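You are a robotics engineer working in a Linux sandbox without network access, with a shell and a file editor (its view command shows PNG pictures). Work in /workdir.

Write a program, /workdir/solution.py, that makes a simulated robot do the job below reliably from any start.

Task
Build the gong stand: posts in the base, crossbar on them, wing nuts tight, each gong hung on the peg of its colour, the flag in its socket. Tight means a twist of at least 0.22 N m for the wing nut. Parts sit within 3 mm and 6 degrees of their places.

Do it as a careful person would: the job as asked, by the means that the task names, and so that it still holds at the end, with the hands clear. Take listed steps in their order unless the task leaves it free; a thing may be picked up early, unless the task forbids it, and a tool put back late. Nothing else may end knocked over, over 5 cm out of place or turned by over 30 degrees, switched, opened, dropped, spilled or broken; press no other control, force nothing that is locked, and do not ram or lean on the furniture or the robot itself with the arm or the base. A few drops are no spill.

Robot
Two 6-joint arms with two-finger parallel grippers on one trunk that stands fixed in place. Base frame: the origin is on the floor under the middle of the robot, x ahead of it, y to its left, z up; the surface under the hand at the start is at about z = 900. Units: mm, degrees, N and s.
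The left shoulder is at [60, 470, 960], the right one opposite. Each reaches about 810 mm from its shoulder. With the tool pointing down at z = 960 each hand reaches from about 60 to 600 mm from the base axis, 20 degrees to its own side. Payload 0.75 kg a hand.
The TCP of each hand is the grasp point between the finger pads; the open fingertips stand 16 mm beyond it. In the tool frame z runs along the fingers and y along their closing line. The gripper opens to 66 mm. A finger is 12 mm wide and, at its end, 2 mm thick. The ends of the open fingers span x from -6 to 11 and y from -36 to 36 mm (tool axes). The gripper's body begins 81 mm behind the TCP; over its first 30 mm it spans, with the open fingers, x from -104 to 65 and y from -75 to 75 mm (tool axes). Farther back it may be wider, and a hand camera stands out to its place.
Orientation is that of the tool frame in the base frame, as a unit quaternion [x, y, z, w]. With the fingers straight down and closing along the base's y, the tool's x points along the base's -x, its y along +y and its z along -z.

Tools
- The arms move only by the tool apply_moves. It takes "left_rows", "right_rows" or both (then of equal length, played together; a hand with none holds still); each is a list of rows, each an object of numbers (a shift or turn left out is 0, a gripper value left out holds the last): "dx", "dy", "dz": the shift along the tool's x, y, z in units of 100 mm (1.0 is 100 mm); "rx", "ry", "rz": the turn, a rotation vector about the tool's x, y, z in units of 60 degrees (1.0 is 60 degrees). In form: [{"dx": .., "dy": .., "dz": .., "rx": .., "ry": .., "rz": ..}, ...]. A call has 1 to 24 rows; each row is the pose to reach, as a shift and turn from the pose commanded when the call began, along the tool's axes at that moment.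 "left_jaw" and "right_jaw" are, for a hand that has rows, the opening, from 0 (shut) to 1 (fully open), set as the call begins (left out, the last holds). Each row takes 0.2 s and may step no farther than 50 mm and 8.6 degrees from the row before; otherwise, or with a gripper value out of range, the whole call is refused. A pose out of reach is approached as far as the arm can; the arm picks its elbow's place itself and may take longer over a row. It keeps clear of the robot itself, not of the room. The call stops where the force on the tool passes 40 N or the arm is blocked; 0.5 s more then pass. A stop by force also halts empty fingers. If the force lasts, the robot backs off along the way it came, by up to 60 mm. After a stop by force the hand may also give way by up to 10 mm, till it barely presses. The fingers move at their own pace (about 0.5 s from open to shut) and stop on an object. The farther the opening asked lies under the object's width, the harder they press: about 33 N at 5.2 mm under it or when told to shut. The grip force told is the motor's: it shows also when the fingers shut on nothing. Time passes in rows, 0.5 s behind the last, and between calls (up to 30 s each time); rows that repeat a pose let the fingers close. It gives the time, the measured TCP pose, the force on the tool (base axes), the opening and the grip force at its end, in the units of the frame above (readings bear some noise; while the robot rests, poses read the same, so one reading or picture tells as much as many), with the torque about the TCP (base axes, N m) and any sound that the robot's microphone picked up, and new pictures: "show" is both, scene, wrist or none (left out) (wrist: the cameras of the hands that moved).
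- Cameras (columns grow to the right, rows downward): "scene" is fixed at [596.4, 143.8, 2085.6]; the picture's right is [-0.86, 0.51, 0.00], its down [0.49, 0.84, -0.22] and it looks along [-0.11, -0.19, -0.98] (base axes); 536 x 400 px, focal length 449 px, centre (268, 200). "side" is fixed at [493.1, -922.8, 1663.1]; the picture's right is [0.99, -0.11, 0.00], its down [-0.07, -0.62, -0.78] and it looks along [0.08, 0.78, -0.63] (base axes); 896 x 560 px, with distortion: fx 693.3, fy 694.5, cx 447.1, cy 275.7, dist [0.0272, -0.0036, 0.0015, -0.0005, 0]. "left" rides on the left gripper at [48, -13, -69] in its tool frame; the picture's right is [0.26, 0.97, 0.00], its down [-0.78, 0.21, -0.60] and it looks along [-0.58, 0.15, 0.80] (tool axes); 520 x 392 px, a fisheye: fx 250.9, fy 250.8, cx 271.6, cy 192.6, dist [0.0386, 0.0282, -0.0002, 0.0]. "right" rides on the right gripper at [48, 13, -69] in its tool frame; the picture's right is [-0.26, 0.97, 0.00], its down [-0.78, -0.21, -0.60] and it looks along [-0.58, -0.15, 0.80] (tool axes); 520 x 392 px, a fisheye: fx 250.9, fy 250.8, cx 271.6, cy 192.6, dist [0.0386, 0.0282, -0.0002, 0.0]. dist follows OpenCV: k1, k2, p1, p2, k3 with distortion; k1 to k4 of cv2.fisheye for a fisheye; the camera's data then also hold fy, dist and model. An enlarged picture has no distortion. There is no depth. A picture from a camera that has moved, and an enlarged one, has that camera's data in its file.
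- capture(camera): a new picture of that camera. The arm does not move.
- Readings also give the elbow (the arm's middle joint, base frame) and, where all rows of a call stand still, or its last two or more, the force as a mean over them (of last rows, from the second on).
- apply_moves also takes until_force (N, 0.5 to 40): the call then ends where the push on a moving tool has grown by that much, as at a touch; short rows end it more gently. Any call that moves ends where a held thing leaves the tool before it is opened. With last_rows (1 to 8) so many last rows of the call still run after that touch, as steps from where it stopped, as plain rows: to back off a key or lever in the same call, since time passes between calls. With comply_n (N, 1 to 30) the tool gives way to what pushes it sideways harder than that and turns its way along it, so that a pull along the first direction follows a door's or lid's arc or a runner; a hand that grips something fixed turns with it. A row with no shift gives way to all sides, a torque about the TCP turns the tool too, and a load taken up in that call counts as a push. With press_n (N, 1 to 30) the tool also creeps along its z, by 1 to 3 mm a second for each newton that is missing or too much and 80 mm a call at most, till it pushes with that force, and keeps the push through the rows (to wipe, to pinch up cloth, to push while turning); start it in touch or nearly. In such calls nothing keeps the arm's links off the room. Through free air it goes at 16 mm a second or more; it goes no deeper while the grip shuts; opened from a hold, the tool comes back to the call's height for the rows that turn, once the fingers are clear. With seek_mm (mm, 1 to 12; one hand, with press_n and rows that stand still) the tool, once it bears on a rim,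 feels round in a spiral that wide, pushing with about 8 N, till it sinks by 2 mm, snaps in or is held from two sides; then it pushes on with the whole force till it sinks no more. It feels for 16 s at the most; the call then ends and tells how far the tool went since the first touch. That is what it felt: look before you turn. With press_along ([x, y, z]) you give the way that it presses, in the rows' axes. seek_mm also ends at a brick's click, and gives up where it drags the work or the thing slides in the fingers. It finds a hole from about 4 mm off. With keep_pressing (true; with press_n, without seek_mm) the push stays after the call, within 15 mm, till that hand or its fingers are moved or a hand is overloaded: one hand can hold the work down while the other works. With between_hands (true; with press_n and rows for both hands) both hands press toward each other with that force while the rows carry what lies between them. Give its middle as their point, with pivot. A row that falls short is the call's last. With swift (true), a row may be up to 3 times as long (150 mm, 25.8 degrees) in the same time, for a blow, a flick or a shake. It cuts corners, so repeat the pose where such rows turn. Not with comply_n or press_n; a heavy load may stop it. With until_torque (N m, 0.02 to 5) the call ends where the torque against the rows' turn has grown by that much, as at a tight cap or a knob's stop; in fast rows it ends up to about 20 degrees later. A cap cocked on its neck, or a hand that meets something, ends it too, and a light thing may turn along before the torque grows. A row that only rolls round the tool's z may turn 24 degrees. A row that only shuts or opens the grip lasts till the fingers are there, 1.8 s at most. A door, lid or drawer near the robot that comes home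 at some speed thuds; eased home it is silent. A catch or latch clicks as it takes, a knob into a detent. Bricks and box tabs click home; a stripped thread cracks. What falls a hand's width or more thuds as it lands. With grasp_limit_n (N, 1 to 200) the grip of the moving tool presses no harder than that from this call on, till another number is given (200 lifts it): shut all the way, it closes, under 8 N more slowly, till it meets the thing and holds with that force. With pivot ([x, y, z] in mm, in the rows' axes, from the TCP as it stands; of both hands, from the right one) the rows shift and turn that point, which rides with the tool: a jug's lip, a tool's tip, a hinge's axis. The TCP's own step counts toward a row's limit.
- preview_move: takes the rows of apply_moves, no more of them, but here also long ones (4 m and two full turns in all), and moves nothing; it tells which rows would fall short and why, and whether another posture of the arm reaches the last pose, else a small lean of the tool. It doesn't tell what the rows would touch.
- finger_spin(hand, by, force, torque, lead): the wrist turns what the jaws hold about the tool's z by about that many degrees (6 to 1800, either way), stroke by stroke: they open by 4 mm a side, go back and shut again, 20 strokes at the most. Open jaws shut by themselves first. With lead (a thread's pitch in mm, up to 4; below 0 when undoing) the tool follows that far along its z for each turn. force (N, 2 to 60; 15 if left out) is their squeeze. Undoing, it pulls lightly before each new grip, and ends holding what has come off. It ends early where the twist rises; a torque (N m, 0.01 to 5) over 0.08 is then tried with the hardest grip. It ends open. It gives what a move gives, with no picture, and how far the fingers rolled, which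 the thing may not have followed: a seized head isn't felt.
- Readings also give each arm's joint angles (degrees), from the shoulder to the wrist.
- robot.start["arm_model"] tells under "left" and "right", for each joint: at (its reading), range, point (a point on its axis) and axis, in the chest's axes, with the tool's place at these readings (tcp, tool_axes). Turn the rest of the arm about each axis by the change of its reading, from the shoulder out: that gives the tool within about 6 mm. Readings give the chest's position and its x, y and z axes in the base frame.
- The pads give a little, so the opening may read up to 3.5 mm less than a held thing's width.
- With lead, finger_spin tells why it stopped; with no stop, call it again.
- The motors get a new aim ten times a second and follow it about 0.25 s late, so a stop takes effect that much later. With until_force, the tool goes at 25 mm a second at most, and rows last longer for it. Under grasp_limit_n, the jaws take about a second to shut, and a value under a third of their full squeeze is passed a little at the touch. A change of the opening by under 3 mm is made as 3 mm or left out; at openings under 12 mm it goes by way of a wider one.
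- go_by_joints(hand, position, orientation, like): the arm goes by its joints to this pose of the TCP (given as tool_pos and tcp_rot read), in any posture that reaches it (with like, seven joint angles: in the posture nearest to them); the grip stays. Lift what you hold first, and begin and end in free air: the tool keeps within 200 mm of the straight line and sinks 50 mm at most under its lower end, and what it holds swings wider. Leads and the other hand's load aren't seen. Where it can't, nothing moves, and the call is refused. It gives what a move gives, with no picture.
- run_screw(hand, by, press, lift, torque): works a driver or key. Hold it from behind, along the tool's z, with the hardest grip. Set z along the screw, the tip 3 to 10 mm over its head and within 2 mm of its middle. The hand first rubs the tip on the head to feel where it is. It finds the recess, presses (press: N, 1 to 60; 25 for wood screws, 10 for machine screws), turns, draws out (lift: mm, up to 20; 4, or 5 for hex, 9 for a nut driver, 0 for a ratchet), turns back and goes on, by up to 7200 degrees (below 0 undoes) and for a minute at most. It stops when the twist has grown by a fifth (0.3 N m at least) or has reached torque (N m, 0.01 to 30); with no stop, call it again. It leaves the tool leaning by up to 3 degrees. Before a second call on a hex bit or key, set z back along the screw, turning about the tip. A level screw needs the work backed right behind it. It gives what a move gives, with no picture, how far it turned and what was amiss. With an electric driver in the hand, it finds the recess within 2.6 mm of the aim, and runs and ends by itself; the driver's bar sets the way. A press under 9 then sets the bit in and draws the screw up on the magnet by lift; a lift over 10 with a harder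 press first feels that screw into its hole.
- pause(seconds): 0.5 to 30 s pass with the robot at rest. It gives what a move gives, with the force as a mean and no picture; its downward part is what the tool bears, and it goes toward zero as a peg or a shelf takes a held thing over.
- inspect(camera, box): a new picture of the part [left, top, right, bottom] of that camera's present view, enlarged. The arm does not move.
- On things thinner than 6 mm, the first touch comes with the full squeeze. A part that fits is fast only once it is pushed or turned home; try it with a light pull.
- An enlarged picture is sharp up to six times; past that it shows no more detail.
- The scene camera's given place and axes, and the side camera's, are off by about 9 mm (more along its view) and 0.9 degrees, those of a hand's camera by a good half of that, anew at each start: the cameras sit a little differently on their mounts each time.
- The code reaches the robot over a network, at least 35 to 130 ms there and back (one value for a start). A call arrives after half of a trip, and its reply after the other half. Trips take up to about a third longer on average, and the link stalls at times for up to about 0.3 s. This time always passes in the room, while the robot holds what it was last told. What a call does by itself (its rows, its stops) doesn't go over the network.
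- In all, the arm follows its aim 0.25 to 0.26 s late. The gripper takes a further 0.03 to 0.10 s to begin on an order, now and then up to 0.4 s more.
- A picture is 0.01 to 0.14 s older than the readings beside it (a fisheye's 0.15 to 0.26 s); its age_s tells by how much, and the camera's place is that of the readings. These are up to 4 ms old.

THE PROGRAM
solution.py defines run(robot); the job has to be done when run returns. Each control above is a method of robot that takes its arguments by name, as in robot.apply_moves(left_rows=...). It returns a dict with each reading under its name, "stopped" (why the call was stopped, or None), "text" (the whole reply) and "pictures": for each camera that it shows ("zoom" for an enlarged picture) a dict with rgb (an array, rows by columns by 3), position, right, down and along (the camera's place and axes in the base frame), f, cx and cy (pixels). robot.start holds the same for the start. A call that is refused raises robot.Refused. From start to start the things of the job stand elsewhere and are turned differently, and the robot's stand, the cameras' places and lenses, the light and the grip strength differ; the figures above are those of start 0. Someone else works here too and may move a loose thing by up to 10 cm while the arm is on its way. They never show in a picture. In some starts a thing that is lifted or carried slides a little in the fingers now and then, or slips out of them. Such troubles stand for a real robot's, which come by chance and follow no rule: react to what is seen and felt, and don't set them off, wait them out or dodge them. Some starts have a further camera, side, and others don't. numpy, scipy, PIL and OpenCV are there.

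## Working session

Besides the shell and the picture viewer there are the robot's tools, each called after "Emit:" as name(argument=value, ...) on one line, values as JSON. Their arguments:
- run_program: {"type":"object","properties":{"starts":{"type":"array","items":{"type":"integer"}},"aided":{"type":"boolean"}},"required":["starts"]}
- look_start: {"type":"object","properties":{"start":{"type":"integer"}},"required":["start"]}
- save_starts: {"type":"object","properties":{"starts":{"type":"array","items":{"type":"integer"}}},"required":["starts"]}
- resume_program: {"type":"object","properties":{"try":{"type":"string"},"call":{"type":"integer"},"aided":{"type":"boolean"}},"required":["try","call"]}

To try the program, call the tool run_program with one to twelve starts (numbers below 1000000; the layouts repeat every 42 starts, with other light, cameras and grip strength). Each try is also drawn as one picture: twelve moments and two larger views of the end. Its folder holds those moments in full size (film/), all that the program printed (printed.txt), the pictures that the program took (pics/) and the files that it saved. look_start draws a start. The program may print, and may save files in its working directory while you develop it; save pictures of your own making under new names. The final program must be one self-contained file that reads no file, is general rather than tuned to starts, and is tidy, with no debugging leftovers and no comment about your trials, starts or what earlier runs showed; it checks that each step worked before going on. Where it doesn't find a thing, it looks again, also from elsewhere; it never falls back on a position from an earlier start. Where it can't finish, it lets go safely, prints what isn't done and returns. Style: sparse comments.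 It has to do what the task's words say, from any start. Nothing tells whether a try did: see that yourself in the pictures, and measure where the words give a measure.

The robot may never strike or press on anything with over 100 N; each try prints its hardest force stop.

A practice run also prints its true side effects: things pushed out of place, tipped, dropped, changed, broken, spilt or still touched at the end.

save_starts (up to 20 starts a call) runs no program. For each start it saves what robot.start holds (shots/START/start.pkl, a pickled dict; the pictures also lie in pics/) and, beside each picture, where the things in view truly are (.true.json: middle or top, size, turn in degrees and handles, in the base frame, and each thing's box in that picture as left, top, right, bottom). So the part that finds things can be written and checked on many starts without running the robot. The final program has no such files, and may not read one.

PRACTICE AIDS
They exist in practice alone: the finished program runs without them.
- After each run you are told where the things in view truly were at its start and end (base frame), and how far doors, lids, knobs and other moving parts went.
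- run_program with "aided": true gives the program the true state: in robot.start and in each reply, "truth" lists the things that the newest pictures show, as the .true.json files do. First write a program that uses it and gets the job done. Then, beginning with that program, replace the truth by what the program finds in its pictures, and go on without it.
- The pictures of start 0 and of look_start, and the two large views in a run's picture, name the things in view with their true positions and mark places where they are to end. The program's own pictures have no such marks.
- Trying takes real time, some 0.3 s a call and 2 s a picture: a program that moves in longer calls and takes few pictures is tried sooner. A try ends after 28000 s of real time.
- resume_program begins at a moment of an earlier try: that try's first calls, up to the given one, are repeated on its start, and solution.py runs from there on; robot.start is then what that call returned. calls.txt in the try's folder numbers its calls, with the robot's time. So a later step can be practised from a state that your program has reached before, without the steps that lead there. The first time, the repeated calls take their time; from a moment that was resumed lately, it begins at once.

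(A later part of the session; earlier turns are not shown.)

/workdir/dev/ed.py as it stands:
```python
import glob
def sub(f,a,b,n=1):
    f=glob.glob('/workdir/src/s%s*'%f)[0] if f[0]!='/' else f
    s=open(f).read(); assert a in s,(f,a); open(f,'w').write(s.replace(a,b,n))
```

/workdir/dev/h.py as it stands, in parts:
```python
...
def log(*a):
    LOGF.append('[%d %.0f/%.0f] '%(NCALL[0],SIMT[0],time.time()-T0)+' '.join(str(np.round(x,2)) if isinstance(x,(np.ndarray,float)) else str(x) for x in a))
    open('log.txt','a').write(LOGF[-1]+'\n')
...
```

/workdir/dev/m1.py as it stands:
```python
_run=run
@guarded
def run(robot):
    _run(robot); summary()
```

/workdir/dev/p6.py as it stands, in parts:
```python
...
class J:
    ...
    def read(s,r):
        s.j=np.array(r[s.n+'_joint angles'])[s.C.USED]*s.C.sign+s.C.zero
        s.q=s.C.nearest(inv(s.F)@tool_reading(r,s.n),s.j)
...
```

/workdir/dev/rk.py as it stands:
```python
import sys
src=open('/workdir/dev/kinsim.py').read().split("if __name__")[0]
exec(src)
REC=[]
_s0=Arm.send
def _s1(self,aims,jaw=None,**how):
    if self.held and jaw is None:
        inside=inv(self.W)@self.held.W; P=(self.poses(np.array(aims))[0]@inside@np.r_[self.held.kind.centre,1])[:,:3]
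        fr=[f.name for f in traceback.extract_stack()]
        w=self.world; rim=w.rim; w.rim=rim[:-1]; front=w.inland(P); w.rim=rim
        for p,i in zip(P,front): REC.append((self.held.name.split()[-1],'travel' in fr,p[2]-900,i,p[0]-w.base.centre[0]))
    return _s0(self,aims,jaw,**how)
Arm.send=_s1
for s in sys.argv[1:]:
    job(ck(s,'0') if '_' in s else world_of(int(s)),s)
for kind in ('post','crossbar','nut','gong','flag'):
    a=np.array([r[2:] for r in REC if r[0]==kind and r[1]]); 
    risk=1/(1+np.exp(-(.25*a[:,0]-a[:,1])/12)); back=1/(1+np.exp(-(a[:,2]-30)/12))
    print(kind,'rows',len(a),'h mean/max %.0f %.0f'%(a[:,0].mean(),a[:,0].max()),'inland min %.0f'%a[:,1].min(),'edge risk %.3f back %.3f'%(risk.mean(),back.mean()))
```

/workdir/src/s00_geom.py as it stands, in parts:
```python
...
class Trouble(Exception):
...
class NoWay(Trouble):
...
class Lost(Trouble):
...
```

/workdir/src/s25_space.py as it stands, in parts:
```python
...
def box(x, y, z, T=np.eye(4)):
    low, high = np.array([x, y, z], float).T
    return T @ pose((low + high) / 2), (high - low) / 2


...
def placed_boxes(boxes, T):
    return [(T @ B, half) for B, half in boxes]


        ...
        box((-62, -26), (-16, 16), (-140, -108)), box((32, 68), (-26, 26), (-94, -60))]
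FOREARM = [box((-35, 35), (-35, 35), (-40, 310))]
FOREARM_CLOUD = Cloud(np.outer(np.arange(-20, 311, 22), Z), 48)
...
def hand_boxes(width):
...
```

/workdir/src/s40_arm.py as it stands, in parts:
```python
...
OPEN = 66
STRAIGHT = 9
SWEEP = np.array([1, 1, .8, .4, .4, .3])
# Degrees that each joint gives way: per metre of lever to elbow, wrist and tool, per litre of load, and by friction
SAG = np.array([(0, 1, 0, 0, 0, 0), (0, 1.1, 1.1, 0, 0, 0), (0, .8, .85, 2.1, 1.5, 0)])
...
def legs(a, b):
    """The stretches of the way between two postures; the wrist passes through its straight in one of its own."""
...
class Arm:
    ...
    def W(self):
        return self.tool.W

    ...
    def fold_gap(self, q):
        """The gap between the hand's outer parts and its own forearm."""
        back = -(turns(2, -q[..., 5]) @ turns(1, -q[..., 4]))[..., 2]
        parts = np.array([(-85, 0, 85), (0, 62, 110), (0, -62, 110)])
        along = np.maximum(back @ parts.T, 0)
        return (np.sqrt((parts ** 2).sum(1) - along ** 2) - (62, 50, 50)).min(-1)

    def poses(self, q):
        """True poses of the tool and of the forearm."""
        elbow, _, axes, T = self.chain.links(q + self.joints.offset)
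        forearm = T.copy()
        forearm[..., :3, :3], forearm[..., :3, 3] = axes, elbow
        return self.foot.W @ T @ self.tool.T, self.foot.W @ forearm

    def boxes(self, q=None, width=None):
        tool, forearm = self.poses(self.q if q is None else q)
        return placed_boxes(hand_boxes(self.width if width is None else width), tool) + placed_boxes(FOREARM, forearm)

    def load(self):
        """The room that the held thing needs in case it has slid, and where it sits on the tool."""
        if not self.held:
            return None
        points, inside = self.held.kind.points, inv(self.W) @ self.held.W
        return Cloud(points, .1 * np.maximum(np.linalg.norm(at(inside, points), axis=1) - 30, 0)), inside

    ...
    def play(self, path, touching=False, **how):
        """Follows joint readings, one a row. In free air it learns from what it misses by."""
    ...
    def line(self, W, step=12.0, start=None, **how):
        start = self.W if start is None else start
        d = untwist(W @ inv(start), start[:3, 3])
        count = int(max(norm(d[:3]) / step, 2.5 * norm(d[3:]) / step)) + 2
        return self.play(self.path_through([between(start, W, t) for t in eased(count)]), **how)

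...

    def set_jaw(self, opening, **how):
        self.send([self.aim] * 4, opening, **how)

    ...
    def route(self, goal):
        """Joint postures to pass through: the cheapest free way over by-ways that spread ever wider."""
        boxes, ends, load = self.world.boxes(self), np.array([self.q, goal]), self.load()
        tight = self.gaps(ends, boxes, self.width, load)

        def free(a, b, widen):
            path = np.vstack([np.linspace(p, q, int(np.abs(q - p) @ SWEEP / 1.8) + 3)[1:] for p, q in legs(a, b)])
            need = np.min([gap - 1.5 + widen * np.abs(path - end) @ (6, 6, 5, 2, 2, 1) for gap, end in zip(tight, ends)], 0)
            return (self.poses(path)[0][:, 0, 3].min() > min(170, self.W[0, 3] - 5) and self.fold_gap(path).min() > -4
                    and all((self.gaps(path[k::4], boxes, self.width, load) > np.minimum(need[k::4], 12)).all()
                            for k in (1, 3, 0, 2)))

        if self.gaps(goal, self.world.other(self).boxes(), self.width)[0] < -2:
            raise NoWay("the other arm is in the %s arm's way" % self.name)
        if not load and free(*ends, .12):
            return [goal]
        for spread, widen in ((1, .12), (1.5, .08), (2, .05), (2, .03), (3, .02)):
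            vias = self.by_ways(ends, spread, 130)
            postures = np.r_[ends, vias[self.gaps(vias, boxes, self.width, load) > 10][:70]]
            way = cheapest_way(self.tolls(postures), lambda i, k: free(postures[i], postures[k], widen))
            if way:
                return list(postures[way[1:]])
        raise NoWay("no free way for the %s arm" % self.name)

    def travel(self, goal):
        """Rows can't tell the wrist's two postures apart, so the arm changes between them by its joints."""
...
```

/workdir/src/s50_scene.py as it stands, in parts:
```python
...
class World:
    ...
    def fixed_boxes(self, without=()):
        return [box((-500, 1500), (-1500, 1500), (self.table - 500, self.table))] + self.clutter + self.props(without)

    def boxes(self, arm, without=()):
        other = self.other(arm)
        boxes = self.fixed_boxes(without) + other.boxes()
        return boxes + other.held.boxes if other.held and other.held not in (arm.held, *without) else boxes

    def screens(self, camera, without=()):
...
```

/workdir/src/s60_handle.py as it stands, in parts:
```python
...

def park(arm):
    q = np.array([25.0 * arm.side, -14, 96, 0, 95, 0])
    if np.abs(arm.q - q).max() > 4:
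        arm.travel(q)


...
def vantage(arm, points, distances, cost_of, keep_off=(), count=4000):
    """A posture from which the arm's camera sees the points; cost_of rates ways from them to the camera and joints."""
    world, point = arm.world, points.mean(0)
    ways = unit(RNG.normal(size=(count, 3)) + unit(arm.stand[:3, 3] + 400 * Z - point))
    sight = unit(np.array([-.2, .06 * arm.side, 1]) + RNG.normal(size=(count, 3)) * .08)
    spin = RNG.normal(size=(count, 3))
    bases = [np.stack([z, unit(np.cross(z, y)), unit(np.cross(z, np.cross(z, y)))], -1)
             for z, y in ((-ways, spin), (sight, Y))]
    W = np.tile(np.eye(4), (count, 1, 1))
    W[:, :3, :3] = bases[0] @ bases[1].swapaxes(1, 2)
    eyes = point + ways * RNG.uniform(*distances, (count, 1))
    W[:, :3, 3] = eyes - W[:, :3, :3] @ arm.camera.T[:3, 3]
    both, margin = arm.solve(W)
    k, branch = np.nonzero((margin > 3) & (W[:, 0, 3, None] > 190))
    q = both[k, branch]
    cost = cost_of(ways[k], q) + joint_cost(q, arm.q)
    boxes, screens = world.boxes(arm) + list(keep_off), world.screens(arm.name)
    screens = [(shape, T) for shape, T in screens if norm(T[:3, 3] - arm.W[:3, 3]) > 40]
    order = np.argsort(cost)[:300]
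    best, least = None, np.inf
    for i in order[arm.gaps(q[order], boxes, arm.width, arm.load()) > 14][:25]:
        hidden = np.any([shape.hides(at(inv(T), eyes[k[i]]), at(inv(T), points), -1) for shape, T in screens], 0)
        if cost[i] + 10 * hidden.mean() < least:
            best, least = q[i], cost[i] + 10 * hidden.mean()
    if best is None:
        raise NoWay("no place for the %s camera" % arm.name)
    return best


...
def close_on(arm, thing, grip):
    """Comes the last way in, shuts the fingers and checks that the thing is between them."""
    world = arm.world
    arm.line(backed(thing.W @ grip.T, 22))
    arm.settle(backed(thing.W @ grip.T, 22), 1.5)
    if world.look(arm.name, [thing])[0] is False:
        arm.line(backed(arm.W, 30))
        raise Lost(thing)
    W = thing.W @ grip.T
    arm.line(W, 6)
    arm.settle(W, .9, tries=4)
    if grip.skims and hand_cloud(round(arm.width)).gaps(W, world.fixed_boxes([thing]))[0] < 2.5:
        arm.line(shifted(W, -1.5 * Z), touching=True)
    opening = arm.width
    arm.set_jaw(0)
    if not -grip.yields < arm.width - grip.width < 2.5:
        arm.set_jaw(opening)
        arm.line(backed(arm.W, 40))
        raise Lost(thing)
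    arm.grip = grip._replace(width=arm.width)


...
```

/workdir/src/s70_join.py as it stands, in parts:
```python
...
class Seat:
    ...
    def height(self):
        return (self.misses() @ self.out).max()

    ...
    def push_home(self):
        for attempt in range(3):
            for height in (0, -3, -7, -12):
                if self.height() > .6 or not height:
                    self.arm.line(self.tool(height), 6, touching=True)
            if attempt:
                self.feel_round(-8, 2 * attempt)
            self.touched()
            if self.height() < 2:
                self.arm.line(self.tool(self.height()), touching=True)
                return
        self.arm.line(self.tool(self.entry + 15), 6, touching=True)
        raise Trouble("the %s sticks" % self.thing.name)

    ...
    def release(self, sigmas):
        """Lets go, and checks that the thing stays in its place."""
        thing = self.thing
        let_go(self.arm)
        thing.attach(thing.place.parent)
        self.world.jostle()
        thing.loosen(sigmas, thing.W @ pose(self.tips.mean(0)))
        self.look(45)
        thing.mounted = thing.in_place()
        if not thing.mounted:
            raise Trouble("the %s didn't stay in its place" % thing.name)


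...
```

```bash
cd /workdir/dev; cat > /tmp/e1.py <<'E'
from ed import sub
sub('40','''    def boxes(self, q=None, width=None):
        tool, forearm = self.poses(self.q if q is None else q)
        return placed_boxes(hand_boxes(self.width if width is None else width), tool) + placed_boxes(FOREARM, forearm)
''','''    def boxes(self, q=None, width=None):
        """The room that the other arm has to leave to this one."""
        tool, forearm = self.poses(self.q if q is None else q)
        boxes = placed_boxes(hand_boxes(self.width if width is None else width), tool) + placed_boxes(FOREARM, forearm)
        return [(T, half + BERTH) for T, half in boxes]
''')
sub('40','STRAIGHT = 9\n','STRAIGHT = 9\nBERTH = 15\n')
sub('25','FOREARM = [box((-35, 35), (-35, 35), (-40, 310))]','FOREARM = [box((-45, 45), (-45, 45), (-40, 310))]')
s=open('/workdir/src/s40_arm.py').read()
a=s.index('        boxes, ends, load = self.world.boxes(self), np.array'); b=s.index('        if not load and free(*ends')
s=s[:a]+'''        ends, load = np.array([self.q, goal]), self.load()
        groups = self.world.obstacles(self)
        tight = [self.gaps(ends, boxes, self.width, load) for boxes in groups]

        def free(a, b, widen):
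            path = np.vstack([np.linspace(p, q, int(np.abs(q - p) @ SWEEP / 1.8) + 3)[1:] for p, q in legs(a, b)])
            more = widen * np.abs(path[:, None] - ends) @ (6, 6, 5, 2, 2, 1) - 1.5
            return (self.poses(path)[0][:, 0, 3].min() > min(170, self.W[0, 3] - 5) and self.fold_gap(path).min() > -4
                    and all((self.gaps(path[k::4], boxes, self.width, load) > np.minimum(gaps + more[k::4], 12).min(1)).all()
                            for k in (1, 3, 0, 2) for boxes, gaps in zip(groups, tight)))

        if self.gaps(goal, groups[1], self.width)[0] < -2 - BERTH:
            raise NoWay("the other arm is in the %s arm's way" % self.name)
'''+s[b:]
s=s.replace("vias[self.gaps(vias, boxes, self.width, load) > 10]","vias[self.gaps(vias, sum(groups, []), self.width, load) > 10]")
open('/workdir/src/s40_arm.py','w').write(s)
sub('50','''    def boxes(self, arm, without=()):
        other = self.other(arm)
        boxes = self.fixed_boxes(without) + other.boxes()
        return boxes + other.held.boxes if other.held and other.held not in (arm.held, *without) else boxes
''','''    def obstacles(self, arm):
        """What an arm has to keep off: the things, and the other arm."""
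        other = self.other(arm)
        return self.fixed_boxes() + (other.held.boxes if other.held not in (None, arm.held) else []), other.boxes()
''')
sub('60','world.boxes(arm) + list(keep_off)','sum(world.obstacles(arm), list(keep_off))')
sub('60','''def park(arm):
    q = np.array([25.0 * arm.side, -14, 96, 0, 95, 0])
    if np.abs(arm.q - q).max() > 4:
        arm.travel(q)
''','''def park(arm, ask_way=True):
    q, other = np.array([25.0 * arm.side, -14, 96, 0, 95, 0]), arm.world.other(arm)
    try:
        if np.abs(arm.q - q).max() > 4:
            arm.travel(q)
    except NoWay:
        if other.held or not ask_way:
            raise
        park(other, False)
        arm.travel(q)
''')
sub('40','''    def set_jaw(self''','''    def ease(self):
        """Stops pressing, without backing off."""
        self.way = np.zeros(6)
        self.play([self.q] * 2, touching=True)

    def set_jaw(self''')
sub('70','''                self.arm.line(self.tool(self.height()), touching=True)
                return''','''                self.arm.ease()
                return''')
sub('70','''        self.arm.line(self.tool(self.height()), touching=True)

    def release''','''        self.arm.ease()

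    def release''')
sub('70','''            raise Trouble("the %s didn't stay in its place" % thing.name)''','''            raise Lost(thing)''')
E
PYTHONPATH=. python3 /tmp/e1.py; grep -n "world.boxes\|self.boxes(" ../src/*.py *.py | grep -v "^e[0-9]" | head -5
export OMP_NUM_THREADS=1 OPENBLAS_NUM_THREADS=1;  (timeout 560 python3 rk.py 034_start55 032_start13 030_start17 034_start61 033_start48 > /tmp/rk_a.txt 2>&1 &  timeout 560 python3 rk.py 030_start8 030_start9 031_start21 033_start44 034_start56 > /tmp/rk_b.txt 2>&1; wait); cut -c1-300 /tmp/rk_a.txt /tmp/rk_b.txt
```

```text
034_start55 5d 7h 10h 11h 12h | cpu 77 move 745 base 24 10
032_start13 5d 7h 10h 11h 12h | cpu 66 move 750 base 24 10
030_start17 2h 5dd 7h 9h 10[ free way for the left arm route<travel<go<pass_to<bri] 10h 11h 12h | cpu 87 move 846 base 65 24
034_start61 2h 5d 7h 9h 10h 11h 12h | cpu 68 move 866 base 51 20
033_start48 0h 2h 3r 5d 6d 7h 11h | cpu 68 move 766 base 70 2
post rows 511 h mean/max 153 246 inland min 76 edge risk 0.009 back 0.011
crossbar rows 275 h mean/max 143 247 inland min 66 edge risk 0.011 back 0.002
nut rows 521 h mean/max 127 254 inland min 18 edge risk 0.013 back 0.014
gong rows 2361 h mean/max 165 403 inland min 24 edge risk 0.048 back 0.037
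flag rows 302 h mean/max 181 292 inland min 27 edge risk 0.074 back 0.077
030_start8 7h 9h 11h | cpu 89 move 721 base 0 0
030_start9 2h 5d 7h 9h 11h | cpu 67 move 747 base 9 4
031_start21 0h 2h 3r | cpu 75 move 667 base 0 0
033_start44 0h 2h 3r 5d 6d 7h 11h | cpu 65 move 806 base 56 4
034_start56 0h 2h 3r 5d 6d 7h 11h | cpu 65 move 828 base 71 2
post rows 619 h mean/max 152 308 inland min 76 edge risk 0.009 back 0.009
crossbar rows 382 h mean/max 166 293 inland min 22 edge risk 0.057 back 0.001
nut rows 618 h mean/max 134 258 inland min 5 edge risk 0.063 back 0.041
gong rows 1892 h mean/max 136 308 inland min 43 edge risk 0.024 back 0.032
flag rows 371 h mean/max 176 276 inland min 34 edge risk 0.017 back 0.121
```

```bash
cd /workdir/runs; for s in 56 60; do grep -B7 -A3 "TROUBLE" 034_start$s/log.txt | cut -c1-200; done; grep -h "pull_tight" 03[34]_start*/log.txt | awk '{print $5}' | tr '\n' ' '
```

```text
[167 315/344]   fit left base q 0.68 sup 119 [ 1.1 -2.2 -1.  -0.2  0.  -0.2] sd [1.1 1.3 1.1 1.1 1.  1.1]
[167 315/344]   fit left post q 0.82 sup 59 [-0.6  1.   0.2  0.  -0.1 -0.6] sd [1.2 1.3 1.5 1.1 1.1 1.5]
[167 315/344] seat release  [0.1 0.1 0.3] [2.2 2.3 0.1] doubt 0.3
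[167 315/344] CHECKPOINT 2 call 167 rss 379
[167 315/344] STEP 2 the crossbar on the posts
[167 315/344] plan 0.2s crossbar ('right', 8.0, array([ 0.3,  0. , -0.9]), array([-42.,   0.,  16.])) ('left', 5.9, array([0.3, 1. , 0. ]), array([ 21., -11.,   7.]))
[172 332/355]   fit right crossbar q 0.07 sup 17 [ 0.5  0.3  0.9 -1.2 -0.5 -0.5] sd [2.1 2.1 2.1 3.  3.  3. ]
[172 332/355] TROUBLE Lost the crossbar is not where it was thought to be reach_for<pick<bring<lay_bar<attempt<attempt 
[172 332/355] STEP 2 the crossbar on the posts
[192 351/379]   fit scene crossbar q 0.78 sup 358 [-0.1  0.1  1.1 -0.  -0.2 -0. ] sd [2.6 2.6 1.4 1.  1.  2.6]
[192 351/379] find scene crossbar True [472. -20. 914.] [-0. -0.  1.] 5s
[156 309/342]   fit left base q 0.67 sup 91 [ 1.5 -0.2 -0.2 -0.2  0.  -0.9] sd [1.2 1.1 1.  1.  1.  1. ]
[156 309/342]   fit left post q 0.80 sup 35 [-0.8  0.   0.2 -0.  -0.   0.3] sd [1.3 1.1 1.4 1.1 1.2 1.5]
[156 309/342] seat release  [-0.  -0.2 -1.6] [ 1.6  1.5 -0.7] doubt 0.5
[156 309/342] CHECKPOINT 2 call 156 rss 396
[156 309/342] STEP 2 the crossbar on the posts
[156 309/342] plan 0.1s crossbar ('right', 0.6, array([-0.2,  0. , -1. ]), array([15.,  0., 17.])) ('left', 7.0, array([0.3, 1. , 0. ]), array([-40.,  -8.,   7.]))
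[161 324/351]   fit right crossbar q 0.28 sup 90 [-8.6 -0.2  1.9 -1.2 -0.2  0.2] sd [2.1 2.1 2.1 3.  3.  3. ]
[161 324/351] TROUBLE Lost the crossbar is not where it was thought to be reach_for<pick<bring<lay_bar<attempt<attempt 
[161 324/351] STEP 2 the crossbar on the posts
[182 351/384]   fit scene crossbar q 0.75 sup 395 [ 0.2  0.1  1.1  0.1 -0.  -0. ] sd [2.6 2.6 1.3 1.  1.  2.6]
[182 351/384] find scene crossbar True [340.  48. 914.] [0. 0. 1.] 6s
0.39 0.4 0.38 0.42 0.41 0.41 0.4 0.39 0.43 0.4 0.38 0.43 0.45 0.39 0.38 0.55 0.4 0.4 0.56 0.44 0.54 0.54 0.56 0.45 0.55 0.44 0.45 0.41 0.45 0.44 0.38 0.51 0.42 0.42 0.47 0.41 
```

```bash
cd /workdir; cat src/s75_nuts.py; grep -h -B1 -A1 "pull_tight" runs/034_start5[4-6]/log.txt | grep -v "  fit" | cut -c1-200 | head -20
```

```text
# ---------------------------------------------------------------- tightening the wing nuts

SEATED = SHOULDER + 14
FORK = 19
TIGHT = .38


def fork_pose(arm, centre, yaw, tilt):
    """The fingertips on both sides of a point, with the tool leaning toward the shoulder."""
    outward = unit((centre - arm.stand[:3, 3]) * (1, 1, 0))
    R = rot(np.cross(outward, Z), tilt) @ frame(-Z, rot(Z, yaw) @ X)
    return pose(centre - R @ (4, 0, 16), R)


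def least_tilt(arm, centre):
    tilts = np.arange(0, 46, 3)
    poses = np.array([fork_pose(arm, centre, 0, tilt) @ pose((4, 0, 0)) for tilt in tilts])
    spare = arm.chain.solve(inv(arm.foot.W) @ poses)[1]
    return float(np.interp(12, spare, tilts))


def draw_near(arm, post):
    """Slides one end of the stand toward the arm, till the hand can stand nearly upright over its nut."""
    world, base = arm.world, arm.world.base
    far = next(other for other in world.posts if other is not post).W[:3, 3]
    stud = at(post.W, (SEATED + 12) * Z)
    boxes = world.fixed_boxes([thing for thing in world.things if thing.rides_on(base)])[1:]
    need = min(base.kind.cloud.gaps(base.W, boxes)[0] - 1, 5)
    options = []
    for turn, slide in itertools.product(range(-20, 21, 2), range(-30, 31, 10)):
        d = np.r_[slide * base.W[:3, 0], 0, 0, turn]
        way = [twist(share * d, far) for share in np.linspace(.2, 1, 5)]
        cost = 10 * max(least_tilt(arm, at(way[-1], stud)) - 11, 0) + 2 * abs(turn) + abs(slide)
        if base.kind.cloud.gaps([move @ base.W for move in way], boxes).min() > need:
            options.append((cost, way))
    way = min(options, key=lambda option: option[0])[1]
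    shift = at(way[-1], stud) - stud
    if norm(shift) < 8:
        return
    grips = [grip for grip in post.kind.grips if at(grip.T, (4.5, 0, 9))[2] < 70]
    found = holds(arm, [post.W], shift, grips, world.fixed_boxes([post]), PLAY)
    if not found:
        raise Trouble("no grip to draw the stand near")
    reach_for(min(found, key=lambda h: h.cost + at(h.grip.T, (4.5, 0, 9))[2] / 3), post)
    start = arm.W
    arm.play(arm.path_through([between(start, way[-1] @ start, t) for t in eased(12)]), touching=True)
    arm.set_jaw(arm.width + PLAY)
    moved = untwist(arm.W @ inv(start), stud)
    base.T = twist(moved * (1, 1, 0, 0, 0, 1), stud) @ base.T
    base.loosen((3, 3, 0, 0, 0, 3), pose(stud))
    arm.line(backed(arm.W, 45))
    world.jostle()
    if not world.sight(base, ("scene", arm.name)):
        raise Lost(base)
    world.look("scene", [world.bar])
    world.look(arm.name, [base, post])


def turn_fork(arm, fork, span):
    """One stroke; gives how far it went, and whether it ended because the nut bears."""
    start, back = arm.W, 0.0
    for _ in range(8):
        path = arm.path_through([fork(a) for a in np.linspace(back, span, int((span - back) / 7) + 3)[1:]])
        stopped = arm.play(path, touching=True, until_torque=.15)
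        back = (yaw_of(start[:3, 1]) - yaw_of(arm.W[:3, 1]) + 5) % 360 - 5 if stopped else span
        if stopped:
            back += 4
            arm.line(fork(back), touching=True)
        if arm.wrench[5] > .14 or back > span - 5 or norm(arm.wrench[:3]) > 14:
            break
    return back, arm.wrench[5] > .14


def pull_tight(arm, centre):
    """Pinches the boss as well and turns on about the stud in small steps; gives the turn and the twist that it met."""
    start, turn = shifted(arm.W, -2 * Z), 0
    arm.line(start, touching=True)
    arm.set_jaw(0)
    while arm.wrench[5] < TIGHT and turn < 48 and arm.q[5] < arm.chain.high[5] - 7 and arm.width < FORK + 3:
        turn += 3
        arm.line(twist(np.r_[0, 0, 0, 0, 0, -turn], centre) @ start, touching=True)
    return turn, arm.wrench[5]


def tighten(world, nut, post):
    """Runs a nut down by its wings, the fingers standing beside its boss like a fork, till the twist is reached."""
    arm = min(world.arms, key=lambda arm: norm(post.centre - arm.stand[:3, 3]))
    for _ in range(2):
        if least_tilt(arm, at(post.W, (SEATED + 12) * Z)) > 14:
            draw_near(arm, post)

    def fork(back, up=0.0):
        centre = at(nut.W, 7 * Z) + up * Z
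        return fork_pose(arm, centre, yaw - back, least_tilt(arm, centre + 5 * Z))

    def first_posture(up):
        centre, wings = at(nut.W, 7 * Z) + up * Z, yaw_of(nut.W[:3, 0])
        options = [(q, a) for a in (wings + 80, wings + 260)
                   for q in arm.solve(fork_pose(arm, centre, a, least_tilt(arm, centre + 5 * Z)))[0]
                   if abs(q[3]) < 90 and q[5] > arm.chain.low[5] + 6]
        return min(options, key=lambda option: option[0][5])

    def see():
        near = at(nut.W, box_points((-25, 25), (-25, 25), (-40, 25)))
        if False in world.look(arm.name, [post, world.bar], near, 3):
            world.base.loosen((2, 2, 0, 0, 0, 3), nut.W)
            if not world.sight(world.base, ("scene",)):
                raise Lost(world.base)
            world.look(arm.name, [post, world.bar], near, 3)
        if not world.sight(nut, (arm.name,)):
            raise Lost(nut)

    arm.set_jaw(50)
    q, yaw = first_posture(35)
    go(arm, q)
    see()
    for _ in range(20):
        q, yaw = first_posture(6)
        arm.play(joint_path(arm.q, q, 4 + int(np.abs(q - arm.q).max() / 22)), swift=True)
        see()
        arm.line(fork(0))
        arm.settle(fork(0), 1.2, tries=4)
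        arm.set_jaw(FORK)
        back, bears = turn_fork(arm, fork, arm.chain.high[5] - 12 - arm.q[5])
        more, torque = pull_tight(arm, nut.W[:3, 3]) if bears else (0, 0)
        turn = max(back + more + (yaw_of(nut.W[:3, 0]) + 45 - yaw + 90) % 180 - 90, 0)
        arm.line(shifted(arm.W, 2 * Z), touching=True, jaw=42)
        nut.T = nut.T @ pose((0, 0, -turn / 360), rot(Z, -turn))
        nut.loosen((.3, .3, .2, .7, .7, 12))
        world.jostle()
        arm.line(fork(back + more - 10, 35 if torque > TIGHT else 6), jaw=50)
        if torque > TIGHT:
            see()
            if at(inv(world.bar.W), nut.W[:3, 3])[2] > SEATED - SHOULDER + 2.5:
                raise Trouble("a wing nut binds before it is down")
            world.tight.append(nut)
            return
    raise Trouble("a wing nut doesn't come tight")
[455 849/949] STOP apply_moves stopped in row 19 (left hand): the torque grew by the amount asked; the commanded pose is now the measured one
[459 858/956] pull_tight 3 0.44 16.2 [ 2.4  -4.7   4.3   0.05  0.28  0.44]
--
[591 1094/1230] STOP apply_moves stopped in row 3 (right hand): the torque grew by the amount asked; the commanded pose is now the measured one
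[595 1100/1237] pull_tight 3 0.54 16.9 [ 1.4   1.2   5.9  -0.35  0.17  0.54]
--
[441 814/894] STOP apply_moves stopped in row 3 (left hand): the torque grew by the amount asked; the commanded pose is now the measured one
[445 820/902] pull_tight 3 0.54 16.8 [-3.    3.3   1.1  -0.2   0.18  0.54]
--
[567 1045/1161] STOP apply_moves stopped in row 6 (right hand): the torque grew by the amount asked; the commanded pose is now the measured one
[571 1052/1169] pull_tight 3 0.56 16.0 [-0.8  -0.1   3.8   0.    0.15  0.56]
--
[537 962/1030] STOP apply_moves stopped in row 21 (left hand): the torque grew by the amount asked; the commanded pose is now the measured one
[542 973/1039] pull_tight 6 0.45 16.7 [-3.8   1.8   1.3  -0.16  0.29  0.45]
--
[697 1242/1358] STOP apply_moves stopped in row 9 (right hand): the torque grew by the amount asked; the commanded pose is now the measured one
[701 1250/1366] pull_tight 3 0.55 16.0 [-1.4  -2.5   2.5   0.08  0.3   0.55]
```

```bash
cd /workdir/dev; cat > /tmp/a.py <<'E'
import numpy as np,glob
for d in sorted(glob.glob('/workdir/runs/03[34]_start*')):
    M=np.loadtxt(d+'/moves.txt'); L=open(d+'/log.txt').read().split('\n')
    call=lambda l:int(l[1:].split()[0])
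    c={k:call([l for l in L if 'STEP %d '%k in l][0]) for k in (5,6,7)}
    out=[]
    for k in (5,6):
        i=np.flatnonzero((M[:,0]>c[k])&(M[:,0]<=c[k+1])); run=[M[j,19] for j in i[1:] if M[j,32]<24 and M[j,13]-M[j-1,13]>100 and M[j,1]==M[j-1,1]]
        P=[l.split()[3:5] for l in L if 'pull_tight' in l and c[k]<call(l)<=c[k+1]]
        out.append('free %.2f..%.2f (%d) pulls %s'%(min(run),np.percentile(run,80),len(run),' '.join(a+':'+b for a,b in P)))
    print(d[-7:],' | '.join(out))
    if d.endswith(('43','45')):
        for k in (5,6):
            p=[call(l) for l in L if 'pull_tight' in l and c[k]<call(l)<=c[k+1]]
            if len(p)>1: print([(int(m[0]),int(m[13]),m[19],m[32]) for m in M if p[0]-3<=m[0]<=p[1]])
E
python3 /tmp/a.py | sed 's/np.float64//g' | cut -c1-900
```

```text
start43 free -0.01..0.07 (12) pulls 3:0.39 | free 0.03..0.07 (12) pulls 3:0.4
start44 free 0.02..0.08 (12) pulls 3:0.38 3:0.42 | free 0.03..0.06 (12) pulls 30:0.41
start45 free 0.00..0.09 (12) pulls 6:0.41 | free -0.01..0.09 (12) pulls 6:0.4
start46 free 0.00..0.07 (12) pulls 3:0.39 | free -0.01..0.06 (12) pulls 6:0.43
start47 free 0.01..0.08 (12) pulls 9:0.4 | free 0.03..0.07 (12) pulls 6:0.38 0:0.43
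start48 free 0.01..0.09 (12) pulls 3:0.45 | free 0.03..0.08 (12) pulls 12:0.39
start52 free 0.01..0.07 (12) pulls 3:0.38 3:0.55 | free 0.02..0.07 (12) pulls 3:0.4
start53 free -0.02..0.09 (12) pulls 3:0.4 | free 0.02..0.07 (12) pulls 3:0.56
start54 free -0.01..0.08 (12) pulls 3:0.44 | free -0.04..0.08 (12) pulls 3:0.54
start55 free 0.03..0.08 (12) pulls 3:0.54 | free 0.04..0.08 (12) pulls 3:0.56
start56 free 0.05..0.08 (12) pulls 6:0.45 | free -0.01..0.06 (12) pulls 3:0.55
start57 free 0.02..0.06 (12) pulls 3:0.44 | free 0.03..0.07 (12) pulls 3:0.45
start58 free 0.01..0.08 (12) pulls 6:0.41 | free 0.01..0.07 (12) pulls 6:0.45
start59 free -0.01..0.09 (12) pulls 3:0.44 | free -0.02..0.07 (12) pulls 3:0.38 3:0.51
start60 free 0.01..0.07 (12) pulls 3:0.42 | free 0.01..0.08 (12) pulls 6:0.42
start61 free 0.03..0.07 (12) pulls 6:0.47 | free 0.03..0.09 (12) pulls 3:0.41
```

```bash
cd /workdir/dev; python3 build.py h.py m1.py; cat build.py
```

```text
import sys,glob
# usage: build.py [extra files...]  -> solution.py
src=[open(f).read().strip('\n') for f in sorted(glob.glob('/workdir/src/s*.py'))+sys.argv[1:]]
open('/workdir/solution.py','w').write('\n\n\n'.join(src)+'\n')
```

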